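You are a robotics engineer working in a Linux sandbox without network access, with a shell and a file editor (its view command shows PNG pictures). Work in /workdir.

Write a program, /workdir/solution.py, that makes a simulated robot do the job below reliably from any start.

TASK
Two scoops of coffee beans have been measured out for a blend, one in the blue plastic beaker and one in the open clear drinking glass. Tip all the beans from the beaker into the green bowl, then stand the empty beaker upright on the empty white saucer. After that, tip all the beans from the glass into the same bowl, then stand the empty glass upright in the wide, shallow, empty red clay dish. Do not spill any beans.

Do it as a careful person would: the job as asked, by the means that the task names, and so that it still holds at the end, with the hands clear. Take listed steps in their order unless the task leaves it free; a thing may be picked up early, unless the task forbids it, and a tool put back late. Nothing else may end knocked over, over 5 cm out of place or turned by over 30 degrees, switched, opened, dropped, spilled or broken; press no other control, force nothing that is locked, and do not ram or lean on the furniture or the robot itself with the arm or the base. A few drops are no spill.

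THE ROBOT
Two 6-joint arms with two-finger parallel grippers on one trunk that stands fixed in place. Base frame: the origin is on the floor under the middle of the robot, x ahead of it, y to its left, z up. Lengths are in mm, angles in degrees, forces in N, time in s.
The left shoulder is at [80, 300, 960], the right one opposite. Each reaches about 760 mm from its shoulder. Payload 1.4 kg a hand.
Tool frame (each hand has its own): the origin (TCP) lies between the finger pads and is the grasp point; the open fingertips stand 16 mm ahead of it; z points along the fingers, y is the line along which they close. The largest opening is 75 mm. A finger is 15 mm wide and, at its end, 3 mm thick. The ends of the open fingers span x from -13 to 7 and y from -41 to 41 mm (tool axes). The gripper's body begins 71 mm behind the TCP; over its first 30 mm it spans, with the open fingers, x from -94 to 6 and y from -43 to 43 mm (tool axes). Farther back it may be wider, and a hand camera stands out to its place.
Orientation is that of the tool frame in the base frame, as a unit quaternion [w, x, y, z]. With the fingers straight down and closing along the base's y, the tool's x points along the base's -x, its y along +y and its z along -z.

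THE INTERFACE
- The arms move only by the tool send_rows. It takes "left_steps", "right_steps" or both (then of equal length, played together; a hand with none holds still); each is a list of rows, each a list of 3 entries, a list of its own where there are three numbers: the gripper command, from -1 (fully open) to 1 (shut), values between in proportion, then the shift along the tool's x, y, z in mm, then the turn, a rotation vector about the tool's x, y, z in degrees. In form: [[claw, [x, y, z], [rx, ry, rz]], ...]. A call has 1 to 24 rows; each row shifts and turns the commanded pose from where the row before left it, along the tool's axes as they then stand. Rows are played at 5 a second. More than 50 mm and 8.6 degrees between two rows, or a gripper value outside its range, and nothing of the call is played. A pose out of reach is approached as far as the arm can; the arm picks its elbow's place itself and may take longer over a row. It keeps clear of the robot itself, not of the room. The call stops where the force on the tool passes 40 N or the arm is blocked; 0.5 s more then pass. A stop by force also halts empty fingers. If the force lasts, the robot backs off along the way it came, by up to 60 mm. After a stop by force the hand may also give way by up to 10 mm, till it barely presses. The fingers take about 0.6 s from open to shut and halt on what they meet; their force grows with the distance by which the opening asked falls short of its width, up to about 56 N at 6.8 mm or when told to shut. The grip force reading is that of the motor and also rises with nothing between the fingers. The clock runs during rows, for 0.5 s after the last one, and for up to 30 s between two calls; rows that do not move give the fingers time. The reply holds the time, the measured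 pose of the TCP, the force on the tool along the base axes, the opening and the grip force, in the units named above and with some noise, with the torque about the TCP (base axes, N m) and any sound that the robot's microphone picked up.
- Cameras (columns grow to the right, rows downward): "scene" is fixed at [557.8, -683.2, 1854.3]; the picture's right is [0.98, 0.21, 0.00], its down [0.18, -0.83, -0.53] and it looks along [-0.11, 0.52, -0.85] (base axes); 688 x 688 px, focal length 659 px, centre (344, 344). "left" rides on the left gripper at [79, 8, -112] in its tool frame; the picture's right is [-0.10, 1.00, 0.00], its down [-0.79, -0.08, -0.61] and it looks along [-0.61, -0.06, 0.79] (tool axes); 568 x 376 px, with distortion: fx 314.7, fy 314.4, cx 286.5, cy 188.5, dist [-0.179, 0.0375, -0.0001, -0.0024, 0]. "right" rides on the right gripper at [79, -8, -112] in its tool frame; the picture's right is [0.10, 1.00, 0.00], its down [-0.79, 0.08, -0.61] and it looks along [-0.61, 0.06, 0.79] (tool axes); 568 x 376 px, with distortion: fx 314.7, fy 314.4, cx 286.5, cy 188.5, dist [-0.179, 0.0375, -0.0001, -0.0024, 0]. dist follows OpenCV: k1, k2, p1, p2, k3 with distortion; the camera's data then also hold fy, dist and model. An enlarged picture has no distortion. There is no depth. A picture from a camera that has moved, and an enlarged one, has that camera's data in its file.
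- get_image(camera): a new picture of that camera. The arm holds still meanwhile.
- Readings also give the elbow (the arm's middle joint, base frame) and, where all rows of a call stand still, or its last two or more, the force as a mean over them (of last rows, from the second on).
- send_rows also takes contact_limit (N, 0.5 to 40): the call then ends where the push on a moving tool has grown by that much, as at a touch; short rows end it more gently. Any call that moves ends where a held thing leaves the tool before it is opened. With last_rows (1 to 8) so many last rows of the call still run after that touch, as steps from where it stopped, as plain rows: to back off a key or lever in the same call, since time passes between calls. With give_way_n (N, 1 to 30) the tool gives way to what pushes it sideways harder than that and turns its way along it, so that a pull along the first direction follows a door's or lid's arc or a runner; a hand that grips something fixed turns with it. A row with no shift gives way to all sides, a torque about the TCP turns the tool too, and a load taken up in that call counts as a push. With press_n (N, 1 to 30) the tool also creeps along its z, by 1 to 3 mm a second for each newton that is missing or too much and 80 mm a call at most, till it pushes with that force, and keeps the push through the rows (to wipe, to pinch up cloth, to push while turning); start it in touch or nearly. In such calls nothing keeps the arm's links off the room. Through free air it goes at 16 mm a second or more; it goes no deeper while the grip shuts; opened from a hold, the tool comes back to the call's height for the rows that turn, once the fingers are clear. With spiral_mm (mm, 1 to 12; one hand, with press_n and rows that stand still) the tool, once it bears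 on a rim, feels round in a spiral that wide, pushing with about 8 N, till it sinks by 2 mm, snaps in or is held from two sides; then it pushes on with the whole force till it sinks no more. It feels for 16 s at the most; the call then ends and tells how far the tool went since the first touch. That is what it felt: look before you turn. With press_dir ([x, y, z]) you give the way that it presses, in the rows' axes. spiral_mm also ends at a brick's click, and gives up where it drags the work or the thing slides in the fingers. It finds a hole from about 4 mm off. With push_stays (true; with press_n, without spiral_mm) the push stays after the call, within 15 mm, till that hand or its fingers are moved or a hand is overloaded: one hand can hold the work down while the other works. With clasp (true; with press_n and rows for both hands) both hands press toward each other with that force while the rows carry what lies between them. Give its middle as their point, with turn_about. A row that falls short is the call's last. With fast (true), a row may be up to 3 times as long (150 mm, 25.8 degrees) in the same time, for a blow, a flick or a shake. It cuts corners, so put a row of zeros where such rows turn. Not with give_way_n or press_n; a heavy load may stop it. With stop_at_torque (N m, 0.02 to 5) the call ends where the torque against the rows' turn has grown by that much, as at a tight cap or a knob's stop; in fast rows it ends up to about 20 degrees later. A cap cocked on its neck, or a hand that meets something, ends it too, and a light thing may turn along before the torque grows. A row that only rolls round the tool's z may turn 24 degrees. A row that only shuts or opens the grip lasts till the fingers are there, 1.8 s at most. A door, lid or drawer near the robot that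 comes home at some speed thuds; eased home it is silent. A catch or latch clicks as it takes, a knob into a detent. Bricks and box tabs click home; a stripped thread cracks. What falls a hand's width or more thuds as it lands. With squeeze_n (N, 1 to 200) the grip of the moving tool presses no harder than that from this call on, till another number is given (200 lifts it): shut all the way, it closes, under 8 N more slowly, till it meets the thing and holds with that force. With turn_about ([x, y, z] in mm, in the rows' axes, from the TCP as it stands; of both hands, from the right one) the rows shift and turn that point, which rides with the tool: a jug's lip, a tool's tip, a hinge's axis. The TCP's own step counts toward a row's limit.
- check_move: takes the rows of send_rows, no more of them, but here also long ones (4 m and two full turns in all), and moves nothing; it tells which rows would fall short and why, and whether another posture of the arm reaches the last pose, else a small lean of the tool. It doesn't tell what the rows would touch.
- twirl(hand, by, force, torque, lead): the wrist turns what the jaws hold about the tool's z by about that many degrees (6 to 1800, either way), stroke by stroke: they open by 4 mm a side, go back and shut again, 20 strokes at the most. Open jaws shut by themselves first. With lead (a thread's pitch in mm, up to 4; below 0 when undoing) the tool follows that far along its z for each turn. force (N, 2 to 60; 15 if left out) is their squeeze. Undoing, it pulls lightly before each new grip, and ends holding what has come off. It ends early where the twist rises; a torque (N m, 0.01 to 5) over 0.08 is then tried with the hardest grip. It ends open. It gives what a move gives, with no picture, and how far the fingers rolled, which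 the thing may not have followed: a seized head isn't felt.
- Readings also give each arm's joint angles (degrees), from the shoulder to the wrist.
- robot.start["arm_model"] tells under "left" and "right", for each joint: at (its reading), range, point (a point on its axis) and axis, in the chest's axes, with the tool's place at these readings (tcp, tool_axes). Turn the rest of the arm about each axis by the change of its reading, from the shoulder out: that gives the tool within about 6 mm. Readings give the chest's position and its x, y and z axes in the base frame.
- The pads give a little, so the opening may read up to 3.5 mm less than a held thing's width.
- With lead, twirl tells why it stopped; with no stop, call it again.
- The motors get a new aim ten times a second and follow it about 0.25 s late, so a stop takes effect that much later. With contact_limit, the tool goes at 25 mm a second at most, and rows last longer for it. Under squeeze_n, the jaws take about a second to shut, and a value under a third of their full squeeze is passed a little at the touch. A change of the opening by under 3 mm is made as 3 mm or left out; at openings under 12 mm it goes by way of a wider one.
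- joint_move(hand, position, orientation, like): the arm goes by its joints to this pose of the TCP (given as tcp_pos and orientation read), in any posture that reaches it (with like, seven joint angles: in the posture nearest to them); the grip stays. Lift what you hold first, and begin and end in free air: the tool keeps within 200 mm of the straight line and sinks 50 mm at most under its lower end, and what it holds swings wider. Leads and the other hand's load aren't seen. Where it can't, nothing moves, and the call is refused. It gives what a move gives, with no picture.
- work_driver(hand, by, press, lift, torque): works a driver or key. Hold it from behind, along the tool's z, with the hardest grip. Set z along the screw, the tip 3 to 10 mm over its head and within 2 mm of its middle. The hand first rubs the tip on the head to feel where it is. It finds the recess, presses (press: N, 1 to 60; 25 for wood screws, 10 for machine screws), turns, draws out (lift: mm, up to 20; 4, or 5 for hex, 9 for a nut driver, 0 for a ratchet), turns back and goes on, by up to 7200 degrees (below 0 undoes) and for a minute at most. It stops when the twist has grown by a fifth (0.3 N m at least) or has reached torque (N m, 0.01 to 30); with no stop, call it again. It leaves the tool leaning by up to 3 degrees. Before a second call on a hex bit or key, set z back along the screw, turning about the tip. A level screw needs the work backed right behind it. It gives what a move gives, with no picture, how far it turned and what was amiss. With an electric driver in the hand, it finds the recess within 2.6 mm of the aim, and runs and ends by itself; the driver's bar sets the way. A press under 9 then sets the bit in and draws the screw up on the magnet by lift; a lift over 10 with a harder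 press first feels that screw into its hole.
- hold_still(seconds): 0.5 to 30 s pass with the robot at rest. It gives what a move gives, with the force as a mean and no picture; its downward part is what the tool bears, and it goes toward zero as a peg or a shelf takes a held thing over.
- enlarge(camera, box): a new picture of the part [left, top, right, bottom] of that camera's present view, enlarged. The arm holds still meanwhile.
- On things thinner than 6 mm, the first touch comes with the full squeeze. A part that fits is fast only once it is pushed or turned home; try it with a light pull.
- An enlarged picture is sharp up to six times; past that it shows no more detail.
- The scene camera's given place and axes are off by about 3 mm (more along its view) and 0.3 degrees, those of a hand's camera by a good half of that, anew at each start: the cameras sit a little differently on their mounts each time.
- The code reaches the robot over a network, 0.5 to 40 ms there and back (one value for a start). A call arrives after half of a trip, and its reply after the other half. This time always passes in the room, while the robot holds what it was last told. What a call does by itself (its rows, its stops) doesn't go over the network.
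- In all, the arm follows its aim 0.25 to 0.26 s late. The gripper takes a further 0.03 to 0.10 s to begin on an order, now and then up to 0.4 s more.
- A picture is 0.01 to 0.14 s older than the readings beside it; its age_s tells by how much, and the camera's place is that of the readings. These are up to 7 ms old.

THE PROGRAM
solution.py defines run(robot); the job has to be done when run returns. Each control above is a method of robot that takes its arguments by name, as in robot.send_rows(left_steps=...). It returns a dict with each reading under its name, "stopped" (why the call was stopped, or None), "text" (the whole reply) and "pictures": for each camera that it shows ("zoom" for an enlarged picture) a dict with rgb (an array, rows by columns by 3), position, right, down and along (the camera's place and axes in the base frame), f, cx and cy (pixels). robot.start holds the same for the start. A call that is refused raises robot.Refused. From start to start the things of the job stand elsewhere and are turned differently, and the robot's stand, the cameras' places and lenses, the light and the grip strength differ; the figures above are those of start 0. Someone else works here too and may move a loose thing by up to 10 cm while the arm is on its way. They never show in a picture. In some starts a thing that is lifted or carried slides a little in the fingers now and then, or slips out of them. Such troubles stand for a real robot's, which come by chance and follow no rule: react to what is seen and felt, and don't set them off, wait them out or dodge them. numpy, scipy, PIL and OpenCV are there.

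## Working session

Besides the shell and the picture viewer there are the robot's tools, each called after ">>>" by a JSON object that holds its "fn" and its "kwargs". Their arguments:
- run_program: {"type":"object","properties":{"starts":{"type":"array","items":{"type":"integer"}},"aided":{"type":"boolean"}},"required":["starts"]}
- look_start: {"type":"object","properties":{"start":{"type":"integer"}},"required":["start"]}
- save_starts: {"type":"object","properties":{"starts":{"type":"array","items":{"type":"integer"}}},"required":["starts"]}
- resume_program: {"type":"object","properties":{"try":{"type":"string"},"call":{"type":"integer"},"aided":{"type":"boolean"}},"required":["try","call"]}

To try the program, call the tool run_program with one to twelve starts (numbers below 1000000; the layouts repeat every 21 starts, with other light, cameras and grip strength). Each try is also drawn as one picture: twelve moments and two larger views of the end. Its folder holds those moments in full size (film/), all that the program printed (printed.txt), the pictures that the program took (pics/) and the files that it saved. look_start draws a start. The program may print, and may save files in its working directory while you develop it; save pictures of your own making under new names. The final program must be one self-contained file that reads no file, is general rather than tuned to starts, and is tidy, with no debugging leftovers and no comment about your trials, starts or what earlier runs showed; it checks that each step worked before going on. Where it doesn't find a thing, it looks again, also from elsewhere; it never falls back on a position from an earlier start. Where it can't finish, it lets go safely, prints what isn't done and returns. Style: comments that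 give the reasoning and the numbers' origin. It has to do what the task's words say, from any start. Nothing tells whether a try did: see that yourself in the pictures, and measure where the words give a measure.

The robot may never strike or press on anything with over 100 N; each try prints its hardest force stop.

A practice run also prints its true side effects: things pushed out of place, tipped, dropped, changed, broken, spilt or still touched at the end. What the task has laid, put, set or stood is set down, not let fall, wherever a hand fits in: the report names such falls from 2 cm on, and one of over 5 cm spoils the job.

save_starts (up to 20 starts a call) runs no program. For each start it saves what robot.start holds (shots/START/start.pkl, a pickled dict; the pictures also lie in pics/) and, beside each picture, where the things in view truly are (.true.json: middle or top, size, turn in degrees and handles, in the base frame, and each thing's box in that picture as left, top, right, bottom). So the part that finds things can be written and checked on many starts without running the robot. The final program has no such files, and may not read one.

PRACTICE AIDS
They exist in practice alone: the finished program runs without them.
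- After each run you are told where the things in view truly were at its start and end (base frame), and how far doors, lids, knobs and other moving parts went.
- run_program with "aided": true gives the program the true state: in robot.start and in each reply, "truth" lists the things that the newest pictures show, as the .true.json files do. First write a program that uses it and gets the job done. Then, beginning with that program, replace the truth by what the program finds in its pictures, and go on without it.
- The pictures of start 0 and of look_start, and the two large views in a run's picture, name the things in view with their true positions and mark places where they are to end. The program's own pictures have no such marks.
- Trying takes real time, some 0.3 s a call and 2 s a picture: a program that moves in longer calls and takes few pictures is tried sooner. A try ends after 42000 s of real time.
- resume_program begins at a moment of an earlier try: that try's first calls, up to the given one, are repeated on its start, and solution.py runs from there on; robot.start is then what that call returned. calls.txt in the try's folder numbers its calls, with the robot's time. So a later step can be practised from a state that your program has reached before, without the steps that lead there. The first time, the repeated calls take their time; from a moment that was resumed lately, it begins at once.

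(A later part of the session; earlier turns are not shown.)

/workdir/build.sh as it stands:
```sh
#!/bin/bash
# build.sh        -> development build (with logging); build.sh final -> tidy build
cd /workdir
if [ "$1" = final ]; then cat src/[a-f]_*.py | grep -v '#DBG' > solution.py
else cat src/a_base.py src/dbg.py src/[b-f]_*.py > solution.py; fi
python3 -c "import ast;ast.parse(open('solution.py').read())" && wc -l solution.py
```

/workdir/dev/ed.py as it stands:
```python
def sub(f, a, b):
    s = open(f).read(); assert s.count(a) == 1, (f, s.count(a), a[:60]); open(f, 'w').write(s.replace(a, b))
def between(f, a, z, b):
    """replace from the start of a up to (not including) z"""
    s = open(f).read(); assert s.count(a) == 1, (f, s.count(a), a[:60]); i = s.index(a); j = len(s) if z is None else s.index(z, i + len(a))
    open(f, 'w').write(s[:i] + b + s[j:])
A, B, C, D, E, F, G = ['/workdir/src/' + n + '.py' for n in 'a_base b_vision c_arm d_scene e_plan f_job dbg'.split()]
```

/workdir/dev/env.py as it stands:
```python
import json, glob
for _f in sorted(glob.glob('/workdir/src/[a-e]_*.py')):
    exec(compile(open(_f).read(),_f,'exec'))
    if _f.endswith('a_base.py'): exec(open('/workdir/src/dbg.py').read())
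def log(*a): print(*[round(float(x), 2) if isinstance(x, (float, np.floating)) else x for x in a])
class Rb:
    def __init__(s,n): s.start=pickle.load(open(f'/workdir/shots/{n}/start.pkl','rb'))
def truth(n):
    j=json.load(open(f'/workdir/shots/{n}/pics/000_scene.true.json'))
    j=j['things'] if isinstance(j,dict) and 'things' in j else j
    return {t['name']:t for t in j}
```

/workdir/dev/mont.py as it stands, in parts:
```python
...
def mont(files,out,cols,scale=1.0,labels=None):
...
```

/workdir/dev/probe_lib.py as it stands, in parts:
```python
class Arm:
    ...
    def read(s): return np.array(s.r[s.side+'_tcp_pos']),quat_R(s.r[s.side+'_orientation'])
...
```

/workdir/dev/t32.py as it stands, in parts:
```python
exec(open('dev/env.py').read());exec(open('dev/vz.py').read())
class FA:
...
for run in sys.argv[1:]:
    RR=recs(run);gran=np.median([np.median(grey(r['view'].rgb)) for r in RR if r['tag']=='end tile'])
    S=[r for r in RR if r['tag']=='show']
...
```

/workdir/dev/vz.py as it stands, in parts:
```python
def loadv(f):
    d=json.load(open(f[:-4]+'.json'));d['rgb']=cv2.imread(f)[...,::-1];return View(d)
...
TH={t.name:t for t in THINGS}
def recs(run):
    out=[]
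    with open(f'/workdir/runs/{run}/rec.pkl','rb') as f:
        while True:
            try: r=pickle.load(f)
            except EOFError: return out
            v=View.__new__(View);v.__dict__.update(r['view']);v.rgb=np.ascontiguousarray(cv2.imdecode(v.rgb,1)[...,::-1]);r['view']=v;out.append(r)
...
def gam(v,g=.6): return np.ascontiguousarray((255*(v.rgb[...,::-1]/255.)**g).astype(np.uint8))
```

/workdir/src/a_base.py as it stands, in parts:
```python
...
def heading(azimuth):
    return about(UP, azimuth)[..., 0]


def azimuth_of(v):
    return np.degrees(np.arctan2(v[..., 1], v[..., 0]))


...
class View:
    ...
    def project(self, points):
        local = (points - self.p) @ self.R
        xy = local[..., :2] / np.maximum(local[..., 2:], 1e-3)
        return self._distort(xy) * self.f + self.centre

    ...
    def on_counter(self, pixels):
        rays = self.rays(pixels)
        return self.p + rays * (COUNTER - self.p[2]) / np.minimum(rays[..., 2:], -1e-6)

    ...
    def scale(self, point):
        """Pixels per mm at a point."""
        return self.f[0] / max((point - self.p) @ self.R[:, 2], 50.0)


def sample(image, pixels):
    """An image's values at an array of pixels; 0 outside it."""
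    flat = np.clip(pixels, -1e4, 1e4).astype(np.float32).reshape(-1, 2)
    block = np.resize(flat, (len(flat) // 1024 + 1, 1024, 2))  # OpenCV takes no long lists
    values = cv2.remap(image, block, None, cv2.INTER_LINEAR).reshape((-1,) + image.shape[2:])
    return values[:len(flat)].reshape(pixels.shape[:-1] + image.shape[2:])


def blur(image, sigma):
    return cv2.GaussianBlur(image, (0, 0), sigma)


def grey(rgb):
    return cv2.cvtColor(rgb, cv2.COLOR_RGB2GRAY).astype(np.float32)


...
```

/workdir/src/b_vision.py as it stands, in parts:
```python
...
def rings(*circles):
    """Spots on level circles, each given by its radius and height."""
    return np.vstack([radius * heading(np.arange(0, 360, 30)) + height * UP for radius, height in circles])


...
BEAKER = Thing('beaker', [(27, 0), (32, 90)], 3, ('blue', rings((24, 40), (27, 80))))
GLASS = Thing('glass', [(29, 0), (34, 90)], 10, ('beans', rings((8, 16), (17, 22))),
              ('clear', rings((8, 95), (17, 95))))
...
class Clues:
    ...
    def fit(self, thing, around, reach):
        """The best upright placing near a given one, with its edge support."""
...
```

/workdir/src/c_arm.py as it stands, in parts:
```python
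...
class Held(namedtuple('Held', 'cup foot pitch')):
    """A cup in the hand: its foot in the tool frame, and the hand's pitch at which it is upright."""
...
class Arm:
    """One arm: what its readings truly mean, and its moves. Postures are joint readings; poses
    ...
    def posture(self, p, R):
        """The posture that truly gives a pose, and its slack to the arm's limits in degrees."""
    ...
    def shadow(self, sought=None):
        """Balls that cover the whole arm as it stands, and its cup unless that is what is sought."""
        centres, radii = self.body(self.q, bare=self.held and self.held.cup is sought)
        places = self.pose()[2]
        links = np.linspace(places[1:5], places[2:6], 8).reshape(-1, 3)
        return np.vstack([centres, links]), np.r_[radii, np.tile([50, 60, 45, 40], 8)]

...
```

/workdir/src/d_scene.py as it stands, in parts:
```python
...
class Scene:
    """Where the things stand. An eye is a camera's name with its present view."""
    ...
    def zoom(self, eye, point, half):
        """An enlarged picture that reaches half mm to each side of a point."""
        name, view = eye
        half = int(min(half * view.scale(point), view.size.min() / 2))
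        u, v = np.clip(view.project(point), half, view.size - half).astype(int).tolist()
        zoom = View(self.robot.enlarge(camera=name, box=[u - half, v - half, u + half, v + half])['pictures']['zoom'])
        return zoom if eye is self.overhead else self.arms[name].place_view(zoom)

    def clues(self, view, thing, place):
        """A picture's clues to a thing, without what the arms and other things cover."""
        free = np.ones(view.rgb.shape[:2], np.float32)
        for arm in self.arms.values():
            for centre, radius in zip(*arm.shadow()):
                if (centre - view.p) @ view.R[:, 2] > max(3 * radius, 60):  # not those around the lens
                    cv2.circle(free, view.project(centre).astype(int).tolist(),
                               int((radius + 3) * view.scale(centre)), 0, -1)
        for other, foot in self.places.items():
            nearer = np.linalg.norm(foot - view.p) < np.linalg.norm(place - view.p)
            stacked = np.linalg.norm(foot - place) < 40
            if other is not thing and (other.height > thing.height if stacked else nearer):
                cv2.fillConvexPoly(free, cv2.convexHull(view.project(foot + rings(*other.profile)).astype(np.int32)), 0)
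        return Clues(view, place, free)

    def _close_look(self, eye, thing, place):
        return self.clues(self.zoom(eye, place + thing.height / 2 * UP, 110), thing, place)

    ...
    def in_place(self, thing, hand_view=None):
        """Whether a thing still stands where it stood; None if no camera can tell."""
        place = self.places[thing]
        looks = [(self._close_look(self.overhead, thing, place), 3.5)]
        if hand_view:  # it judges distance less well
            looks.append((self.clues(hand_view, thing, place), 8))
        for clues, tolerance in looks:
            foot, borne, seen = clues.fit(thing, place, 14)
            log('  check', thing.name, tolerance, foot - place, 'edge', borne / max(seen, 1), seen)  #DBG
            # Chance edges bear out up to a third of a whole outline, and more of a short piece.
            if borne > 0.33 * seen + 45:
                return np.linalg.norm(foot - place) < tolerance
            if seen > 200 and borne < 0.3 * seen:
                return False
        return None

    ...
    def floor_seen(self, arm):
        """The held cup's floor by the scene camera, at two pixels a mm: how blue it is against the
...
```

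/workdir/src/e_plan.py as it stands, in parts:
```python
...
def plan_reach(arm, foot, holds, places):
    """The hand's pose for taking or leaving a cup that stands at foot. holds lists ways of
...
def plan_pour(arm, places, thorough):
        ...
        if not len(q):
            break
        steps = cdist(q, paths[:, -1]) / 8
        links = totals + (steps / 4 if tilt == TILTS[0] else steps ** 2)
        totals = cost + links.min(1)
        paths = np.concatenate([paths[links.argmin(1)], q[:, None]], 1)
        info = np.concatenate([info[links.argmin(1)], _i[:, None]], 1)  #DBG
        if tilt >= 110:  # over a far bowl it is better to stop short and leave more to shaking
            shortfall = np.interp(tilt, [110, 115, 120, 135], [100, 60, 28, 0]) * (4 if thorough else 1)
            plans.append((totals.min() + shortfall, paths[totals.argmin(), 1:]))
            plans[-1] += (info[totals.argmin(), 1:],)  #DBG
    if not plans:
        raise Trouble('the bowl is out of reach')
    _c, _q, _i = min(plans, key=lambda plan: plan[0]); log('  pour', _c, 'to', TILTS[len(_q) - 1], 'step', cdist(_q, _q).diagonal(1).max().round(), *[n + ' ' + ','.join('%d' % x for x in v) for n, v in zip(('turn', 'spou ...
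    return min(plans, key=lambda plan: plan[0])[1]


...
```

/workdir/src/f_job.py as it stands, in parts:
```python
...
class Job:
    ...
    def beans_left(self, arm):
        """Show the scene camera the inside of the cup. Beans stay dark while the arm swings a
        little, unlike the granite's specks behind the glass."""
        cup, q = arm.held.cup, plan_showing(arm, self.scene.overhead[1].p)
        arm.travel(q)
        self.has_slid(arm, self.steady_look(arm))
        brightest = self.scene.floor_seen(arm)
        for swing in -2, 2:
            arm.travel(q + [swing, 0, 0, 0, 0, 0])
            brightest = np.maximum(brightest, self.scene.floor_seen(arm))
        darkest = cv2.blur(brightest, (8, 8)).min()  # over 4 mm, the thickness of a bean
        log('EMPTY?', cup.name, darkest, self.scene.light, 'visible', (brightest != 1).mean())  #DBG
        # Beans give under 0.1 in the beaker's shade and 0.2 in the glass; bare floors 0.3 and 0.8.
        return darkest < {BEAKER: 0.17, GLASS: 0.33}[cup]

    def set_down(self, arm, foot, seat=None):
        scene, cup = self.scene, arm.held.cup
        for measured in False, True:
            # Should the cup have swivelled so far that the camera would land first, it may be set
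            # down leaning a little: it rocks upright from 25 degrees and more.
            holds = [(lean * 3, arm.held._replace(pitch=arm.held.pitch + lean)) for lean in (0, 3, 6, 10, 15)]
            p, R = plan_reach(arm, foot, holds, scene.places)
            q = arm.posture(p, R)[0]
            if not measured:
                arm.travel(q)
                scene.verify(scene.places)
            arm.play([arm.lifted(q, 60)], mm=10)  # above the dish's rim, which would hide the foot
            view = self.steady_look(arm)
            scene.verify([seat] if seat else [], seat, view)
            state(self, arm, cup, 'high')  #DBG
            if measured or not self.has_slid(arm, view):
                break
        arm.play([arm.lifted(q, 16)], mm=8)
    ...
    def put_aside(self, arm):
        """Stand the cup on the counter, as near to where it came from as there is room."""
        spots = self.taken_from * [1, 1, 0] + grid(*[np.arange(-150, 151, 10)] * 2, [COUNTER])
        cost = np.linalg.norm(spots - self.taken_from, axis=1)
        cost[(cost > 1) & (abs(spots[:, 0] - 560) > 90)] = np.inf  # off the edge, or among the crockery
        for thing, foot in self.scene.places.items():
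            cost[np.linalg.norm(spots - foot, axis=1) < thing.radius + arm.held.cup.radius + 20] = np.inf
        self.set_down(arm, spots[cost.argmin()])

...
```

```bash
cd /workdir && cat > /tmp/e7.py <<'E'
exec(open('/workdir/dev/ed.py').read())
sub(D, 'zip(*arm.shadow())', 'zip(*arm.shadow(thing))')
between(D, "        looks = [(self._close_look(self.overhead, thing, place), 3.5)]", "            if seen > 200", '''        # The fingers pass a cup by 4 mm; for the wider things a ninth of their radius does as well.
        looks = [(self._close_look(self.overhead, thing, place), thing.radius / 9)]
        if hand_view:  # it judges distance less well
            looks.append((self.clues(hand_view, thing, place), thing.radius / 9 + 4))
        for clues, tolerance in looks:
            foot, borne, seen = clues.fit(thing, place, 14)
            log('  check', thing.name, tolerance, foot - place, 'edge', borne / max(seen, 1), seen, 'old', clues.fit(thing, place, 0)[1] / max(borne, 1))  #DBG
            # Chance edges bear out up to a third of a whole outline, and more of a short piece.
            # A short piece can also fit the rim's inner edge a little better than the outer one.
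            if borne > 0.33 * seen + 45:
                return np.linalg.norm(foot - place) < tolerance or clues.fit(thing, place, 0)[1] > 0.85 * borne
''')
sub(F, '''            p, R = plan_reach(arm, foot, holds, scene.places)
            q = arm.posture(p, R)[0]
''', '''            p, R = plan_reach(arm, foot, holds, scene.places)
            p = p - 3 * heading(azimuth_of(R[:, 2]))  # on landing, the wrist gives and pushes the cup on
            q = arm.posture(p, R)[0]
''')
sub(E, '[100, 60, 28, 0]', '[90, 50, 28, 0]')
E
python3 /tmp/e7.py && ./build.sh && cat > dev/spill.py <<'E'
# compares the counter at the start and the end: new dark bean-sized blobs outside the moved things
exec(open('dev/env.py').read());exec(open('dev/vz.py').read())
ims=[];labs=[]
for run in sys.argv[1:]:
    RR=recs(run);E_=[r for r in RR if r['tag']=='end tile']
    if not E_: print(run,'no end');continue
    Z=[loadv(f) for f in sorted(glob.glob(f'runs/{run}/pics/*zoom.png'))[:4]];found=[]
    for z,r in zip(Z,E_):
        v=r['view'];a=blur(grey(z.rgb),1.2);b=blur(grey(v.rgb),1.2);ratio=(b+6)/(a+6)
        rel=ratio/cv2.medianBlur((np.clip(ratio,0,2)*120).astype(np.uint8),31).astype(np.float32).clip(1)*120
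        m=((rel<0.62)&(b<0.6*np.median(b))).astype(np.uint8)
        for n,f in r['places'].items():
            if n in('beaker','glass'): cv2.fillConvexPoly(m,cv2.convexHull(v.project(f+rings(*[(x+3,h) for x,h in TH[n].profile])).astype(np.int32)),0)
            if n=='bowl': cv2.fillConvexPoly(m,cv2.convexHull(v.project(f+rings((72,75))).astype(np.int32)),0)
        m=cv2.morphologyEx(m,cv2.MORPH_OPEN,np.ones((3,3),np.uint8))
        n,_,st,c=cv2.connectedComponentsWithStats(m)
        for s,px in zip(st[1:],c[1:]):
            P=v.on_counter(px);A=s[4]/v.scale(P)**2
            if 10<A<400 and np.linalg.norm(P-r['places']['bowl'])<450 and not any(np.linalg.norm(P-q)<25 for q in found):
                found.append(P)
                if len(found)<=6:
                    cut=lambda w:cv2.resize(cv2.getRectSubPix(gam(w,.8),(70,35),tuple(px)),(200,100),interpolation=cv2.INTER_CUBIC)
                    ims.append(np.vstack([cut(z),cut(v)]));labs.append(f'{run[9:]} {P[0]:.0f},{P[1]:.0f}')
    print(run,len(found),'candidates')
    last={}
    for r in RR:
        if r['tag']=='show': last[r['held'][0]]=r
    for r in list(last.values())+[r for r in RR if r['tag'] in('end beaker','end glass','end bowl')]:
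        ims.append(cv2.resize(gam(r['view'],.7),(200,200),interpolation=cv2.INTER_AREA));labs.append(run[9:]+' '+r['tag'])
mont(ims,'pics/spill.png',10,labels=labs)
E
python3 dev/spill.py 010_start4 010_start40 010_start47 010_start38 009_start2
```

```text
1215 solution.py
010_start4 5 candidates
010_start40 1 candidates
010_start47 4 candidates
010_start38 0 candidates
009_start2 2 candidates
```

View /workdir/pics/spill.png

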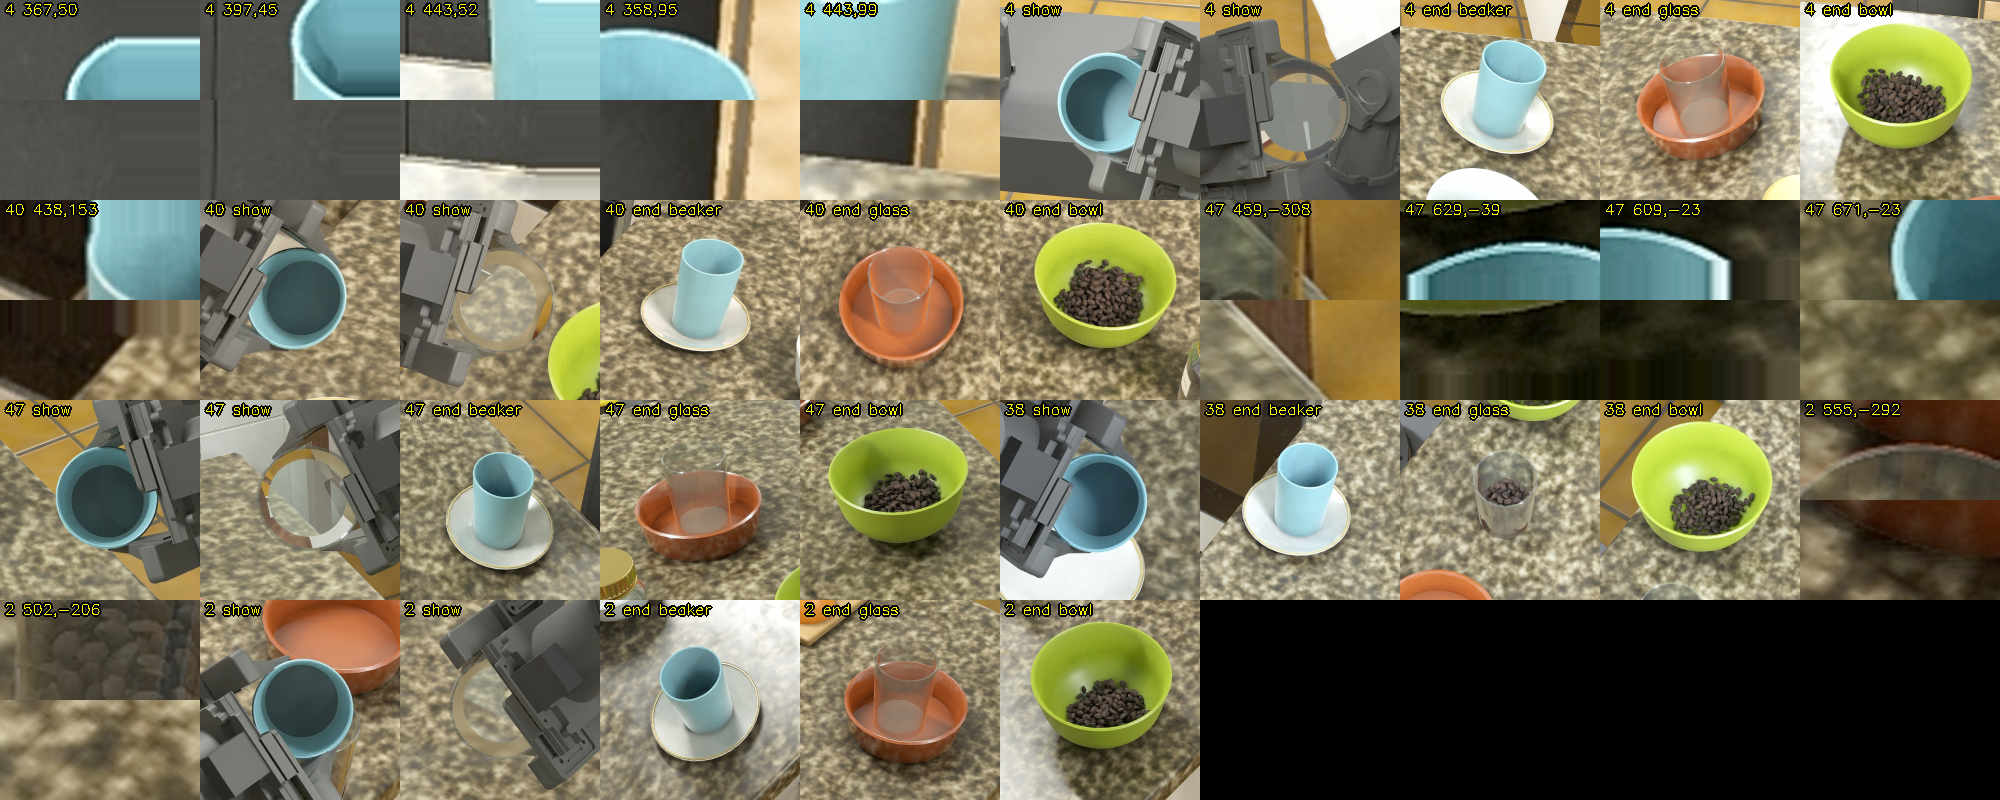

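```bash
cd /workdir && cat > dev/t33.py <<'E'
exec(open('dev/env.py').read());exec(open('dev/vz.py').read())
def keep(*a): pass
class FA:
    def __init__(s,r): s.r=r;s.held=Held(TH[r['held'][0]],*r['held'][1:])
    def shadow(s,t=None): return s.r['shadow']
    def pose(s): return s.r['pose']
    on_cup=Arm.on_cup
ims=[];labs=[]
for run in sys.argv[1:]:
    RR=recs(run);S=[r for r in RR if r['tag']=='show'];tiles=[loadv(f) for f in sorted(glob.glob(f'runs/{run}/pics/*zoom.png'))[:4]]
    sc=Scene.__new__(Scene);sc.places={};sc.overhead=0
    sc.light=np.median([sample(view.rgb[..., 2], view.project(middle + rings((60, 0), (120, 0), (150, 0)))) for view, middle in zip(tiles, sc.TILES)])
    out=[]
    for k in range(0,len(S),3):
        P=[]
        for r in S[k:k+3]:
            a=FA(r);sc.arms={'a':a};sc.zoom=lambda *x:r['view'];P.append(sc.floor_seen(a))
        M=np.max(P,0);d=cv2.blur(M,(8,8)).min();out.append('%s %.2f'%(r['held'][0],d))
        ims.append(cv2.cvtColor((255*np.clip(M,0,1)**.7).astype(np.uint8),cv2.COLOR_GRAY2BGR));labs.append('%s %s %.2f'%(run[9:],r['held'][0][0],d))
    print(run,sc.light,out)
mont(ims,'pics/t33.png',9,labels=labs)
E
python3 dev/t33.py 009_start2 010_start4 010_start40 010_start47 010_start38 009_start4
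```

```text
009_start2 77.0 ['beaker 0.05', 'beaker 0.04', 'beaker 0.05', 'beaker 0.37', 'glass 0.11', 'glass 0.08', 'glass 0.98', 'glass 0.99']
010_start4 87.5 ['beaker 0.51', 'glass 0.70']
010_start40 72.5 ['beaker 0.60', 'glass 1.00']
010_start47 52.0 ['beaker 0.59', 'glass 0.64']
010_start38 90.0 ['beaker 0.45']
009_start4 87.0 ['beaker 0.46', 'beaker 0.47', 'beaker 0.44']
```

View /workdir/pics/t33.png

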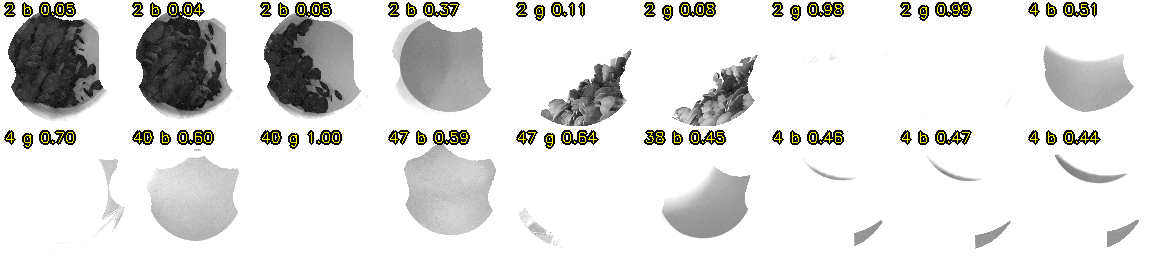

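```bash
cd /workdir && cat > /tmp/e8.py <<'E'
exec(open('/workdir/dev/ed.py').read())
between(F, "        # Beans give under 0.1", "\n    def set_down", '''        # Beans give about 0.1; a bare floor 0.35 or more in the beaker's shade, and 0.6 in the glass.
        return darkest < {BEAKER: 0.2, GLASS: 0.38}[cup]
''')
sub(F, '''        cost[(cost > 1) & (abs(spots[:, 0] - 560) > 90)] = np.inf  # off the edge, or among the crockery
''', '''        # Only between the known things is the counter sure to be bare.
        known = np.array([self.taken_from, *self.scene.places.values()])
        cost[((spots < known.min(0)) | (spots > known.max(0))).any(1)] = np.inf
''')
E
python3 /tmp/e8.py && ./build.sh
```

```text
1217 solution.py
```

>>> {"fn": "run_program", "kwargs": {"starts": [38,42,43,45,49,50,52,58], "aided": true}}

```text
start 38: the program ran to its end; ended at 262 s after 291 calls; force stops 0; side effects: none; picture: runs/011_start38/film.png
truly, at the start (base frame, mm): tooth mug middle [603.0, 97.0, 945.0], turned -119.0 degrees; green bowl middle [465.0, -74.0, 938.0], turned 1.0 degrees; saucer middle [465.0, 211.0, 908.0], turned 11.0 degrees; juice glass middle [528.0, -232.0, 945.0], turned 13.0 degrees; clay dish middle [555.0, -394.0, 918.0], turned 119.0 degrees; cutlery top drawer middle [552.0, 250.0, 760.0], slid to 0.0 (shut 0.0, open 270.0); linen top drawer middle [551.0, -360.0, 738.0], slid to 0.0 (shut 0.0, open 270.0); cutlery second drawer middle [552.0, 250.0, 597.0], slid to 0.0 (shut 0.0, open 270.0); spray bottle middle [250.0, 670.0, 1035.0], turned 90.0 degrees; small clay dish middle [710.0, 370.0, 920.0], turned 90.0 degrees; sauce bowl middle [720.0, 210.0, 930.0], turned 90.0 degrees; linen middle drawer middle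 [547.0, -360.0, 512.0], slid to -0.0 (shut 0.0, open 270.0)
truly, at the end (base frame, mm): tooth mug middle [467.0, 209.0, 950.0], turned -125.0 degrees; green bowl middle [465.0, -74.0, 938.0], turned 1.0 degrees; saucer middle [465.0, 211.0, 908.0], turned 11.0 degrees; juice glass middle [554.0, -392.0, 949.0], turned -6.0 degrees; clay dish middle [555.0, -394.0, 918.0], turned 119.0 degrees; spray bottle middle [250.0, 670.0, 1035.0], turned 90.0 degrees; oven temperature dial middle [153.0, 607.0, 795.0], turned to 0.0 degrees (shut 0.0, open 260.0); plate of croquettes middle [-20.0, 690.0, 908.0], turned 90.0 degrees
truly, parts that move: cutlery top drawer slides from 0 (shut) to 270 (open) mm: 0 at the start, 0 to 0 on the way, 0 at the end; linen top drawer slides from 0 (shut) to 270 (open) mm: 0 at the start, 0 to 0 on the way, 0 at the end; cutlery second drawer slides from 0 (shut) to 270 (open) mm: 0 at the start, 0 to 0 on the way, 0 at the end; linen middle drawer slides from 0 (shut) to 270 (open) mm: -0 at the start, -0 to -0 on the way, -0 at the end; oven temperature dial turns from 0 (shut) to 260 (open) degrees: 0 at the start, 0 to 0 on the way, 0 at the end
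Done: both cups are poured out and stand in their places.

start 42: the program ran to its end; ended at 265 s after 286 calls; force stops 0; side effects: none; picture: runs/011_start42/film.png
truly, at the start (base frame, mm): tooth mug middle [527.0, 89.0, 945.0], turned -78.0 degrees; green bowl middle [509.0, -60.0, 938.0], turned -175.0 degrees; saucer middle [641.0, 102.0, 908.0], turned -88.0 degrees; juice glass middle [491.0, -270.0, 945.0], turned 63.0 degrees; clay dish middle [577.0, -435.0, 918.0], turned -98.0 degrees; cutlery top drawer middle [602.0, 250.0, 760.0], slid to 0.0 (shut 0.0, open 270.0); linen top drawer middle [601.0, -360.0, 738.0], slid to 0.0 (shut 0.0, open 270.0); cutlery second drawer middle [602.0, 250.0, 597.0], slid to 0.0 (shut 0.0, open 270.0); small clay dish middle [760.0, 370.0, 920.0], turned 90.0 degrees; sauce bowl middle [770.0, 210.0, 930.0], turned 90.0 degrees
truly, at the end (base frame, mm): tooth mug middle [640.0, 102.0, 950.0], turned -71.0 degrees; green bowl middle [509.0, -60.0, 938.0], turned -175.0 degrees; saucer middle [641.0, 102.0, 908.0], turned -89.0 degrees; juice glass middle [576.0, -433.0, 949.0], turned 39.0 degrees; clay dish middle [577.0, -435.0, 918.0], turned -98.0 degrees
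truly, parts that move: cutlery top drawer slides from 0 (shut) to 270 (open) mm: 0 at the start, 0 to 0 on the way, 0 at the end; linen top drawer slides from 0 (shut) to 270 (open) mm: 0 at the start, 0 to 0 on the way, 0 at the end; cutlery second drawer slides from 0 (shut) to 270 (open) mm: 0 at the start, 0 to 0 on the way, 0 at the end
Done: both cups are poured out and stand in their places.

start 43: the program ran to its end; ended at 261 s after 284 calls; force stops 0; side effects: none; picture: runs/011_start43/film.png
truly, at the start (base frame, mm): tooth mug middle [517.0, 65.0, 945.0], turned 94.0 degrees; green bowl middle [555.0, -59.0, 938.0], turned 180.0 degrees; saucer middle [621.0, 259.0, 908.0], turned -144.0 degrees; juice glass middle [605.0, -191.0, 945.0], turned -162.0 degrees; clay dish middle [524.0, -355.0, 918.0], turned 101.0 degrees; cutlery top drawer middle [602.0, 250.0, 760.0], slid to 0.0 (shut 0.0, open 270.0); linen top drawer middle [601.0, -360.0, 738.0], slid to 0.0 (shut 0.0, open 270.0); cutlery second drawer middle [602.0, 250.0, 597.0], slid to 0.0 (shut 0.0, open 270.0); small clay dish middle [760.0, 370.0, 920.0], turned 90.0 degrees; oven temperature dial middle [203.0, 607.0, 795.0], turned to 0.0 degrees (shut 0.0, open 260.0); sauce bowl middle [770.0, 210.0, 930.0], turned 90.0 degrees; spray bottle middle [300.0, 670.0, 1035.0], turned 90.0 degrees; spray bottle trigger middle [300.0, 633.0, 1125.0], turned to -0.0 degrees (shut 0.0, open 20.0); piece of cured cheese middle [836.0, 346.0, 919.0], turned -150.0 degrees
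truly, at the end (base frame, mm): tooth mug middle [618.0, 255.0, 950.0], turned 117.0 degrees; green bowl middle [555.0, -59.0, 938.0], turned 180.0 degrees; saucer middle [621.0, 259.0, 908.0], turned -144.0 degrees; juice glass middle [523.0, -351.0, 949.0], turned 165.0 degrees; clay dish middle [524.0, -355.0, 918.0], turned 101.0 degrees; spray bottle trigger middle [300.0, 633.0, 1125.0], turned to -0.0 degrees (shut 0.0, open 20.0); spray bottle middle [300.0, 670.0, 1035.0], turned 90.0 degrees; oven temperature dial middle [203.0, 607.0, 795.0], turned to 0.0 degrees (shut 0.0, open 260.0)
truly, parts that move: cutlery top drawer slides from 0 (shut) to 270 (open) mm: 0 at the start, 0 to 0 on the way, 0 at the end; linen top drawer slides from 0 (shut) to 270 (open) mm: 0 at the start, 0 to 0 on the way, 0 at the end; cutlery second drawer slides from 0 (shut) to 270 (open) mm: 0 at the start, 0 to 0 on the way, 0 at the end; oven temperature dial turns from 0 (shut) to 260 (open) degrees: 0 at the start, 0 to 0 on the way, 0 at the end; spray bottle trigger turns from 0 (shut) to 20 (open) degrees: -0 at the start, -0 to -0 on the way, -0 at the end; deep fryer heat dial turns from 270 (shut) to 0 (open) degrees: 270 at the start, 270 to 270 on the way, 270 at the end
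Done: both cups are poured out and stand in their places.

start 45: the program ran to its end; ended at 264 s after 272 calls; force stops 0; side effects: none; picture: runs/011_start45/film.png
truly, at the start (base frame, mm): tooth mug middle [519.0, 137.0, 945.0], turned -107.0 degrees; green bowl middle [596.0, -81.0, 938.0], turned 172.0 degrees; saucer middle [640.0, 150.0, 908.0], turned 90.0 degrees; juice glass middle [512.0, -249.0, 945.0], turned -176.0 degrees; clay dish middle [554.0, -447.0, 918.0], turned 154.0 degrees; cutlery top drawer middle [602.0, 250.0, 760.0], slid to 0.0 (shut 0.0, open 270.0); linen top drawer middle [601.0, -360.0, 738.0], slid to 0.0 (shut 0.0, open 270.0); cutlery second drawer middle [602.0, 250.0, 597.0], slid to 0.0 (shut 0.0, open 270.0); small clay dish middle [760.0, 370.0, 920.0], turned 90.0 degrees; oven temperature dial middle [203.0, 607.0, 795.0], turned to 0.0 degrees (shut 0.0, open 260.0); sauce bowl middle [770.0, 210.0, 930.0], turned 90.0 degrees; spray bottle middle [300.0, 670.0, 1035.0], turned 90.0 degrees; piece of cured cheese middle [836.0, 346.0, 919.0], turned -150.0 degrees
truly, at the end (base frame, mm): tooth mug middle [639.0, 145.0, 950.0], turned -103.0 degrees; green bowl middle [596.0, -81.0, 938.0], turned 172.0 degrees; saucer middle [640.0, 150.0, 908.0], turned 90.0 degrees; juice glass middle [554.0, -446.0, 949.0], turned 163.0 degrees; clay dish middle [554.0, -447.0, 918.0], turned 154.0 degrees; spray bottle trigger middle [300.0, 633.0, 1125.0], turned to -0.0 degrees (shut 0.0, open 20.0); spray bottle middle [300.0, 670.0, 1035.0], turned 90.0 degrees; oven temperature dial middle [203.0, 607.0, 795.0], turned to 0.0 degrees (shut 0.0, open 260.0)
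truly, parts that move: cutlery top drawer slides from 0 (shut) to 270 (open) mm: 0 at the start, 0 to 0 on the way, 0 at the end; linen top drawer slides from 0 (shut) to 270 (open) mm: 0 at the start, 0 to 0 on the way, 0 at the end; cutlery second drawer slides from 0 (shut) to 270 (open) mm: 0 at the start, 0 to 0 on the way, 0 at the end; oven temperature dial turns from 0 (shut) to 260 (open) degrees: 0 at the start, 0 to 0 on the way, 0 at the end; deep fryer heat dial turns from 270 (shut) to 0 (open) degrees: 270 at the start, 270 to 270 on the way, 270 at the end; spray bottle trigger turns from 0 (shut) to 20 (open) degrees: -0 at the start, -0 to -0 on the way, -0 at the end
Done: both cups are poured out and stand in their places.

start 49: the program ran to its end; ended at 259 s after 277 calls; force stops 0; side effects: none; picture: runs/011_start49/film.png
truly, at the start (base frame, mm): tooth mug middle [507.0, 241.0, 945.0], turned -71.0 degrees; green bowl middle [613.0, 14.0, 938.0], turned -160.0 degrees; saucer middle [640.0, 230.0, 908.0], turned 1.0 degrees; juice glass middle [564.0, -142.0, 945.0], turned 103.0 degrees; clay dish middle [567.0, -288.0, 918.0], turned -7.0 degrees; linen top drawer middle [601.0, -310.0, 738.0], slid to 0.0 (shut 0.0, open 270.0); cutlery top drawer middle [602.0, 300.0, 760.0], slid to 0.0 (shut 0.0, open 270.0); cutlery second drawer middle [602.0, 300.0, 597.0], slid to 0.0 (shut 0.0, open 270.0); linen middle drawer middle [597.0, -310.0, 512.0], slid to -0.0 (shut 0.0, open 270.0); spray bottle middle [300.0, 720.0, 1035.0], turned 90.0 degrees; jar of coffee beans middle [800.0, -150.0, 954.0], turned -90.0 degrees; lid of the coffee beans jar middle [800.0, -150.0, 1004.0], turned -90.0 degrees
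truly, at the end (base frame, mm): tooth mug middle [639.0, 226.0, 950.0], turned -71.0 degrees; green bowl middle [613.0, 14.0, 938.0], turned -160.0 degrees; saucer middle [640.0, 230.0, 908.0], turned 1.0 degrees; juice glass middle [564.0, -288.0, 949.0], turned 87.0 degrees; clay dish middle [567.0, -288.0, 918.0], turned -7.0 degrees; spray bottle trigger middle [300.0, 683.0, 1125.0], turned to -0.0 degrees (shut 0.0, open 20.0); spray bottle middle [300.0, 720.0, 1035.0], turned 90.0 degrees; oven temperature dial middle [203.0, 657.0, 795.0], turned to 0.0 degrees (shut 0.0, open 260.0); croquette middle [63.0, 740.0, 915.0], turned 91.0 degrees; plate of croquettes middle [30.0, 740.0, 908.0], turned 90.0 degrees; deep fryer heat dial middle [185.0, 883.0, 990.0], turned to 270.0 degrees (shut 270.0, open 0.0); oven mode dial middle [-137.0, 657.0, 795.0], turned to 0.0 degrees (shut 0.0, open 270.0)
truly, parts that move: linen top drawer slides from 0 (shut) to 270 (open) mm: 0 at the start, 0 to 0 on the way, 0 at the end; cutlery top drawer slides from 0 (shut) to 270 (open) mm: 0 at the start, 0 to 0 on the way, 0 at the end; cutlery second drawer slides from 0 (shut) to 270 (open) mm: 0 at the start, 0 to 0 on the way, 0 at the end; linen middle drawer slides from 0 (shut) to 270 (open) mm: -0 at the start, -0 to -0 on the way, -0 at the end; spray bottle trigger turns from 0 (shut) to 20 (open) degrees: -0 at the start, -0 to -0 on the way, -0 at the end; deep fryer heat dial turns from 270 (shut) to 0 (open) degrees: 270 at the start, 270 to 270 on the way, 270 at the end; oven temperature dial turns from 0 (shut) to 260 (open) degrees: 0 at the start, 0 to 0 on the way, 0 at the end; oven mode dial turns from 0 (shut) to 270 (open) degrees: 0 at the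 start, 0 to 0 on the way, 0 at the end
Done: both cups are poured out and stand in their places.

start 50: the program ran to its end; ended at 285 s after 311 calls; force stops 0; side effects: none; picture: runs/011_start50/film.png
truly, at the start (base frame, mm): tooth mug middle [580.0, 214.0, 945.0], turned -168.0 degrees; green bowl middle [605.0, -22.0, 938.0], turned -172.0 degrees; saucer middle [695.0, 134.0, 908.0], turned 1.0 degrees; juice glass middle [565.0, -166.0, 945.0], turned 9.0 degrees; clay dish middle [707.0, -213.0, 918.0], turned 15.0 degrees; cutlery top drawer middle [652.0, 300.0, 760.0], slid to 0.0 (shut 0.0, open 270.0); linen top drawer middle [651.0, -310.0, 738.0], slid to 0.0 (shut 0.0, open 270.0); cutlery second drawer middle [652.0, 300.0, 597.0], slid to 0.0 (shut 0.0, open 270.0); oven temperature dial middle [253.0, 657.0, 795.0], turned to 0.0 degrees (shut 0.0, open 260.0); sauce bowl middle [820.0, 260.0, 930.0], turned 90.0 degrees; small clay dish middle [810.0, 420.0, 920.0], turned 90.0 degrees; spray bottle middle [350.0, 720.0, 1035.0], turned 90.0 degrees; linen middle drawer middle [647.0, -310.0, 512.0], slid to -0.0 (shut 0.0, open 270.0)
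truly, at the end (base frame, mm): tooth mug middle [690.0, 133.0, 950.0], turned -169.0 degrees; green bowl middle [605.0, -22.0, 938.0], turned -172.0 degrees; saucer middle [695.0, 134.0, 908.0], turned 1.0 degrees; juice glass middle [694.0, -212.0, 949.0], turned 3.0 degrees; clay dish middle [707.0, -213.0, 918.0], turned 15.0 degrees; spray bottle trigger middle [350.0, 683.0, 1125.0], turned to -0.0 degrees (shut 0.0, open 20.0); spray bottle middle [350.0, 720.0, 1035.0], turned 90.0 degrees; oven temperature dial middle [253.0, 657.0, 795.0], turned to 0.0 degrees (shut 0.0, open 260.0)
truly, parts that move: cutlery top drawer slides from 0 (shut) to 270 (open) mm: 0 at the start, 0 to 0 on the way, 0 at the end; linen top drawer slides from 0 (shut) to 270 (open) mm: 0 at the start, 0 to 0 on the way, 0 at the end; cutlery second drawer slides from 0 (shut) to 270 (open) mm: 0 at the start, 0 to 0 on the way, 0 at the end; oven temperature dial turns from 0 (shut) to 260 (open) degrees: 0 at the start, 0 to 0 on the way, 0 at the end; linen middle drawer slides from 0 (shut) to 270 (open) mm: -0 at the start, -0 to -0 on the way, -0 at the end; spray bottle trigger turns from 0 (shut) to 20 (open) degrees: -0 at the start, -0 to -0 on the way, -0 at the end; deep fryer heat dial turns from 270 (shut) to 0 (open) degrees: 270 at the start, 270 to 270 on the way, 270 at the end
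Done: both cups are poured out and stand in their places.

start 52: the program ran to its end; ended at 264 s after 290 calls; force stops 0; side effects: none; picture: runs/011_start52/film.png
truly, at the start (base frame, mm): tooth mug middle [500.0, 161.0, 945.0], turned -151.0 degrees; green bowl middle [590.0, -56.0, 938.0], turned -67.0 degrees; saucer middle [632.0, 136.0, 908.0], turned -100.0 degrees; juice glass middle [660.0, -253.0, 945.0], turned 8.0 degrees; clay dish middle [609.0, -411.0, 918.0], turned 15.0 degrees; cutlery top drawer middle [602.0, 250.0, 760.0], slid to 0.0 (shut 0.0, open 270.0); linen top drawer middle [601.0, -360.0, 738.0], slid to 0.0 (shut 0.0, open 270.0); cutlery second drawer middle [602.0, 250.0, 597.0], slid to 0.0 (shut 0.0, open 270.0); oven temperature dial middle [203.0, 607.0, 795.0], turned to 0.0 degrees (shut 0.0, open 260.0); small clay dish middle [760.0, 370.0, 920.0], turned 90.0 degrees; sauce bowl middle [770.0, 210.0, 930.0], turned 90.0 degrees; spray bottle middle [300.0, 670.0, 1035.0], turned 90.0 degrees; spray bottle trigger middle [300.0, 633.0, 1125.0], turned to -0.0 degrees (shut 0.0, open 20.0); jar of coffee beans middle [800.0, -200.0, 954.0], turned -90.0 degrees; linen middle drawer middle [597.0, -360.0, 512.0], slid to -0.0 (shut 0.0, open 270.0); lid of the coffee beans jar middle [800.0, -200.0, 1004.0], turned -90.0 degrees
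truly, at the end (base frame, mm): tooth mug middle [629.0, 134.0, 950.0], turned -145.0 degrees; green bowl middle [590.0, -56.0, 938.0], turned -67.0 degrees; saucer middle [632.0, 136.0, 908.0], turned -100.0 degrees; juice glass middle [602.0, -410.0, 949.0], turned -11.0 degrees; clay dish middle [609.0, -411.0, 918.0], turned 15.0 degrees; spray bottle trigger middle [300.0, 633.0, 1125.0], turned to -0.0 degrees (shut 0.0, open 20.0); spray bottle middle [300.0, 670.0, 1035.0], turned 90.0 degrees; oven temperature dial middle [203.0, 607.0, 795.0], turned to 0.0 degrees (shut 0.0, open 260.0)
truly, parts that move: cutlery top drawer slides from 0 (shut) to 270 (open) mm: 0 at the start, 0 to 0 on the way, 0 at the end; linen top drawer slides from 0 (shut) to 270 (open) mm: 0 at the start, 0 to 0 on the way, 0 at the end; cutlery second drawer slides from 0 (shut) to 270 (open) mm: 0 at the start, 0 to 0 on the way, 0 at the end; oven temperature dial turns from 0 (shut) to 260 (open) degrees: 0 at the start, 0 to 0 on the way, 0 at the end; spray bottle trigger turns from 0 (shut) to 20 (open) degrees: -0 at the start, -0 to -0 on the way, -0 at the end; linen middle drawer slides from 0 (shut) to 270 (open) mm: -0 at the start, -0 to -0 on the way, -0 at the end
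Done: both cups are poured out and stand in their places.

start 58: the program ran to its end; ended at 254 s after 274 calls; force stops 0; side effects: none; picture: runs/011_start58/film.png
truly, at the start (base frame, mm): tooth mug middle [513.0, 161.0, 945.0], turned 168.0 degrees; green bowl middle [633.0, 22.0, 938.0], turned -179.0 degrees; saucer middle [568.0, 293.0, 908.0], turned 80.0 degrees; juice glass middle [619.0, -124.0, 945.0], turned 67.0 degrees; clay dish middle [529.0, -273.0, 918.0], turned 65.0 degrees; cutlery top drawer middle [602.0, 350.0, 760.0], slid to 0.0 (shut 0.0, open 270.0); linen top drawer middle [601.0, -260.0, 738.0], slid to 0.0 (shut 0.0, open 270.0); cutlery second drawer middle [602.0, 350.0, 597.0], slid to 0.0 (shut 0.0, open 270.0); sauce bowl middle [770.0, 310.0, 930.0], turned 90.0 degrees; tomato middle [800.0, 180.0, 928.0], turned 88.0 degrees; tomato middle [802.0, 121.0, 926.0], turned 93.0 degrees
truly, at the end (base frame, mm): tooth mug middle [568.0, 288.0, 950.0], turned -175.0 degrees; green bowl middle [633.0, 22.0, 938.0], turned -179.0 degrees; saucer middle [568.0, 293.0, 908.0], turned 80.0 degrees; juice glass middle [532.0, -273.0, 949.0], turned 55.0 degrees; clay dish middle [529.0, -273.0, 918.0], turned 65.0 degrees; spray bottle trigger middle [300.0, 733.0, 1125.0], turned to -0.0 degrees (shut 0.0, open 20.0); spray bottle middle [300.0, 770.0, 1035.0], turned 90.0 degrees; oven temperature dial middle [203.0, 707.0, 795.0], turned to 0.0 degrees (shut 0.0, open 260.0); croquette middle [63.0, 790.0, 915.0], turned 91.0 degrees; croquette middle [28.0, 788.0, 916.0], turned 91.0 degrees; plate of croquettes middle [30.0, 790.0, 908.0], turned 90.0 degrees
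truly, parts that move: cutlery top drawer slides from 0 (shut) to 270 (open) mm: 0 at the start, 0 to 0 on the way, 0 at the end; linen top drawer slides from 0 (shut) to 270 (open) mm: 0 at the start, 0 to 0 on the way, 0 at the end; cutlery second drawer slides from 0 (shut) to 270 (open) mm: 0 at the start, 0 to 0 on the way, 0 at the end; spray bottle trigger turns from 0 (shut) to 20 (open) degrees: -0 at the start, -0 to -0 on the way, -0 at the end; oven temperature dial turns from 0 (shut) to 260 (open) degrees: 0 at the start, 0 to 0 on the way, 0 at the end
Done: both cups are poured out and stand in their places.
```

```bash
cd /workdir && ls && ls runs 2>/dev/null | tail -12; wc -l src/*.py; cat build.sh
```

```text
build.sh
dev
pics
runs
shots
solution.py
src
start0
010_start38
010_start4
010_start40
010_start47
011_start38
011_start42
011_start43
011_start45
011_start49
011_start50
011_start52
011_start58
  213 src/a_base.py
  120 src/b_vision.py
  281 src/c_arm.py
  148 src/d_scene.py
   25 src/dbg.py
  120 src/e_plan.py
  310 src/f_job.py
 1217 total
#!/bin/bash
# build.sh        -> development build (with logging); build.sh final -> tidy build
cd /workdir
if [ "$1" = final ]; then cat src/[a-f]_*.py | grep -v '#DBG' > solution.py
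else cat src/a_base.py src/dbg.py src/[b-f]_*.py > solution.py; fi
python3 -c "import ast;ast.parse(open('solution.py').read())" && wc -l solution.py
```

```bash
cd /workdir && cat dev/spill.py | head -70; cat dev/sum.sh
```

```text
# compares the counter at the start and the end: new dark bean-sized blobs outside the moved things
exec(open('dev/env.py').read());exec(open('dev/vz.py').read())
ims=[];labs=[]
for run in sys.argv[1:]:
    RR=recs(run);E_=[r for r in RR if r['tag']=='end tile']
    if not E_: print(run,'no end');continue
    Z=[loadv(f) for f in sorted(glob.glob(f'runs/{run}/pics/*zoom.png'))[:4]];found=[]
    for z,r in zip(Z,E_):
        v=r['view'];a=blur(grey(z.rgb),1.2);b=blur(grey(v.rgb),1.2);ratio=(b+6)/(a+6)
        rel=ratio/cv2.medianBlur((np.clip(ratio,0,2)*120).astype(np.uint8),31).astype(np.float32).clip(1)*120
        m=((rel<0.62)&(b<0.6*np.median(b))).astype(np.uint8)
        for n,f in r['places'].items():
            if n in('beaker','glass'): cv2.fillConvexPoly(m,cv2.convexHull(v.project(f+rings(*[(x+3,h) for x,h in TH[n].profile])).astype(np.int32)),0)
            if n=='bowl': cv2.fillConvexPoly(m,cv2.convexHull(v.project(f+rings((72,75))).astype(np.int32)),0)
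        m=cv2.morphologyEx(m,cv2.MORPH_OPEN,np.ones((3,3),np.uint8))
        n,_,st,c=cv2.connectedComponentsWithStats(m)
        for s,px in zip(st[1:],c[1:]):
            P=v.on_counter(px);A=s[4]/v.scale(P)**2
            if 10<A<400 and np.linalg.norm(P-r['places']['bowl'])<450 and not any(np.linalg.norm(P-q)<25 for q in found):
                found.append(P)
                if len(found)<=6:
                    cut=lambda w:cv2.resize(cv2.getRectSubPix(gam(w,.8),(70,35),tuple(px)),(200,100),interpolation=cv2.INTER_CUBIC)
                    ims.append(np.vstack([cut(z),cut(v)]));labs.append(f'{run[9:]} {P[0]:.0f},{P[1]:.0f}')
    print(run,len(found),'candidates')
    last={}
    for r in RR:
        if r['tag']=='show': last[r['held'][0]]=r
    for r in list(last.values())+[r for r in RR if r['tag'] in('end beaker','end glass','end bowl')]:
        ims.append(cv2.resize(gam(r['view'],.7),(200,200),interpolation=cv2.INTER_AREA));labs.append(run[9:]+' '+r['tag'])
mont(ims,'pics/spill.png',10,labels=labs)
#!/bin/bash
for r in "$@"; do echo "== $r"; grep -e 'STATE \(in\|lifted\|shaken\|high\|hover\|pressed\|left\)' -e ' hold' -e SETBACK -e EMPTY -e ' pour' runs/$r/log.txt | sed -e 's/ bowl \[.*//' -e 's/array//' -e 's/ step.*spout/ spout/' -e 's/ pull.*rise/ rise/' -e 's/ slack.*//' -e 's/ was .*//' | tr -s ' ' | cut -c1-150; done
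```

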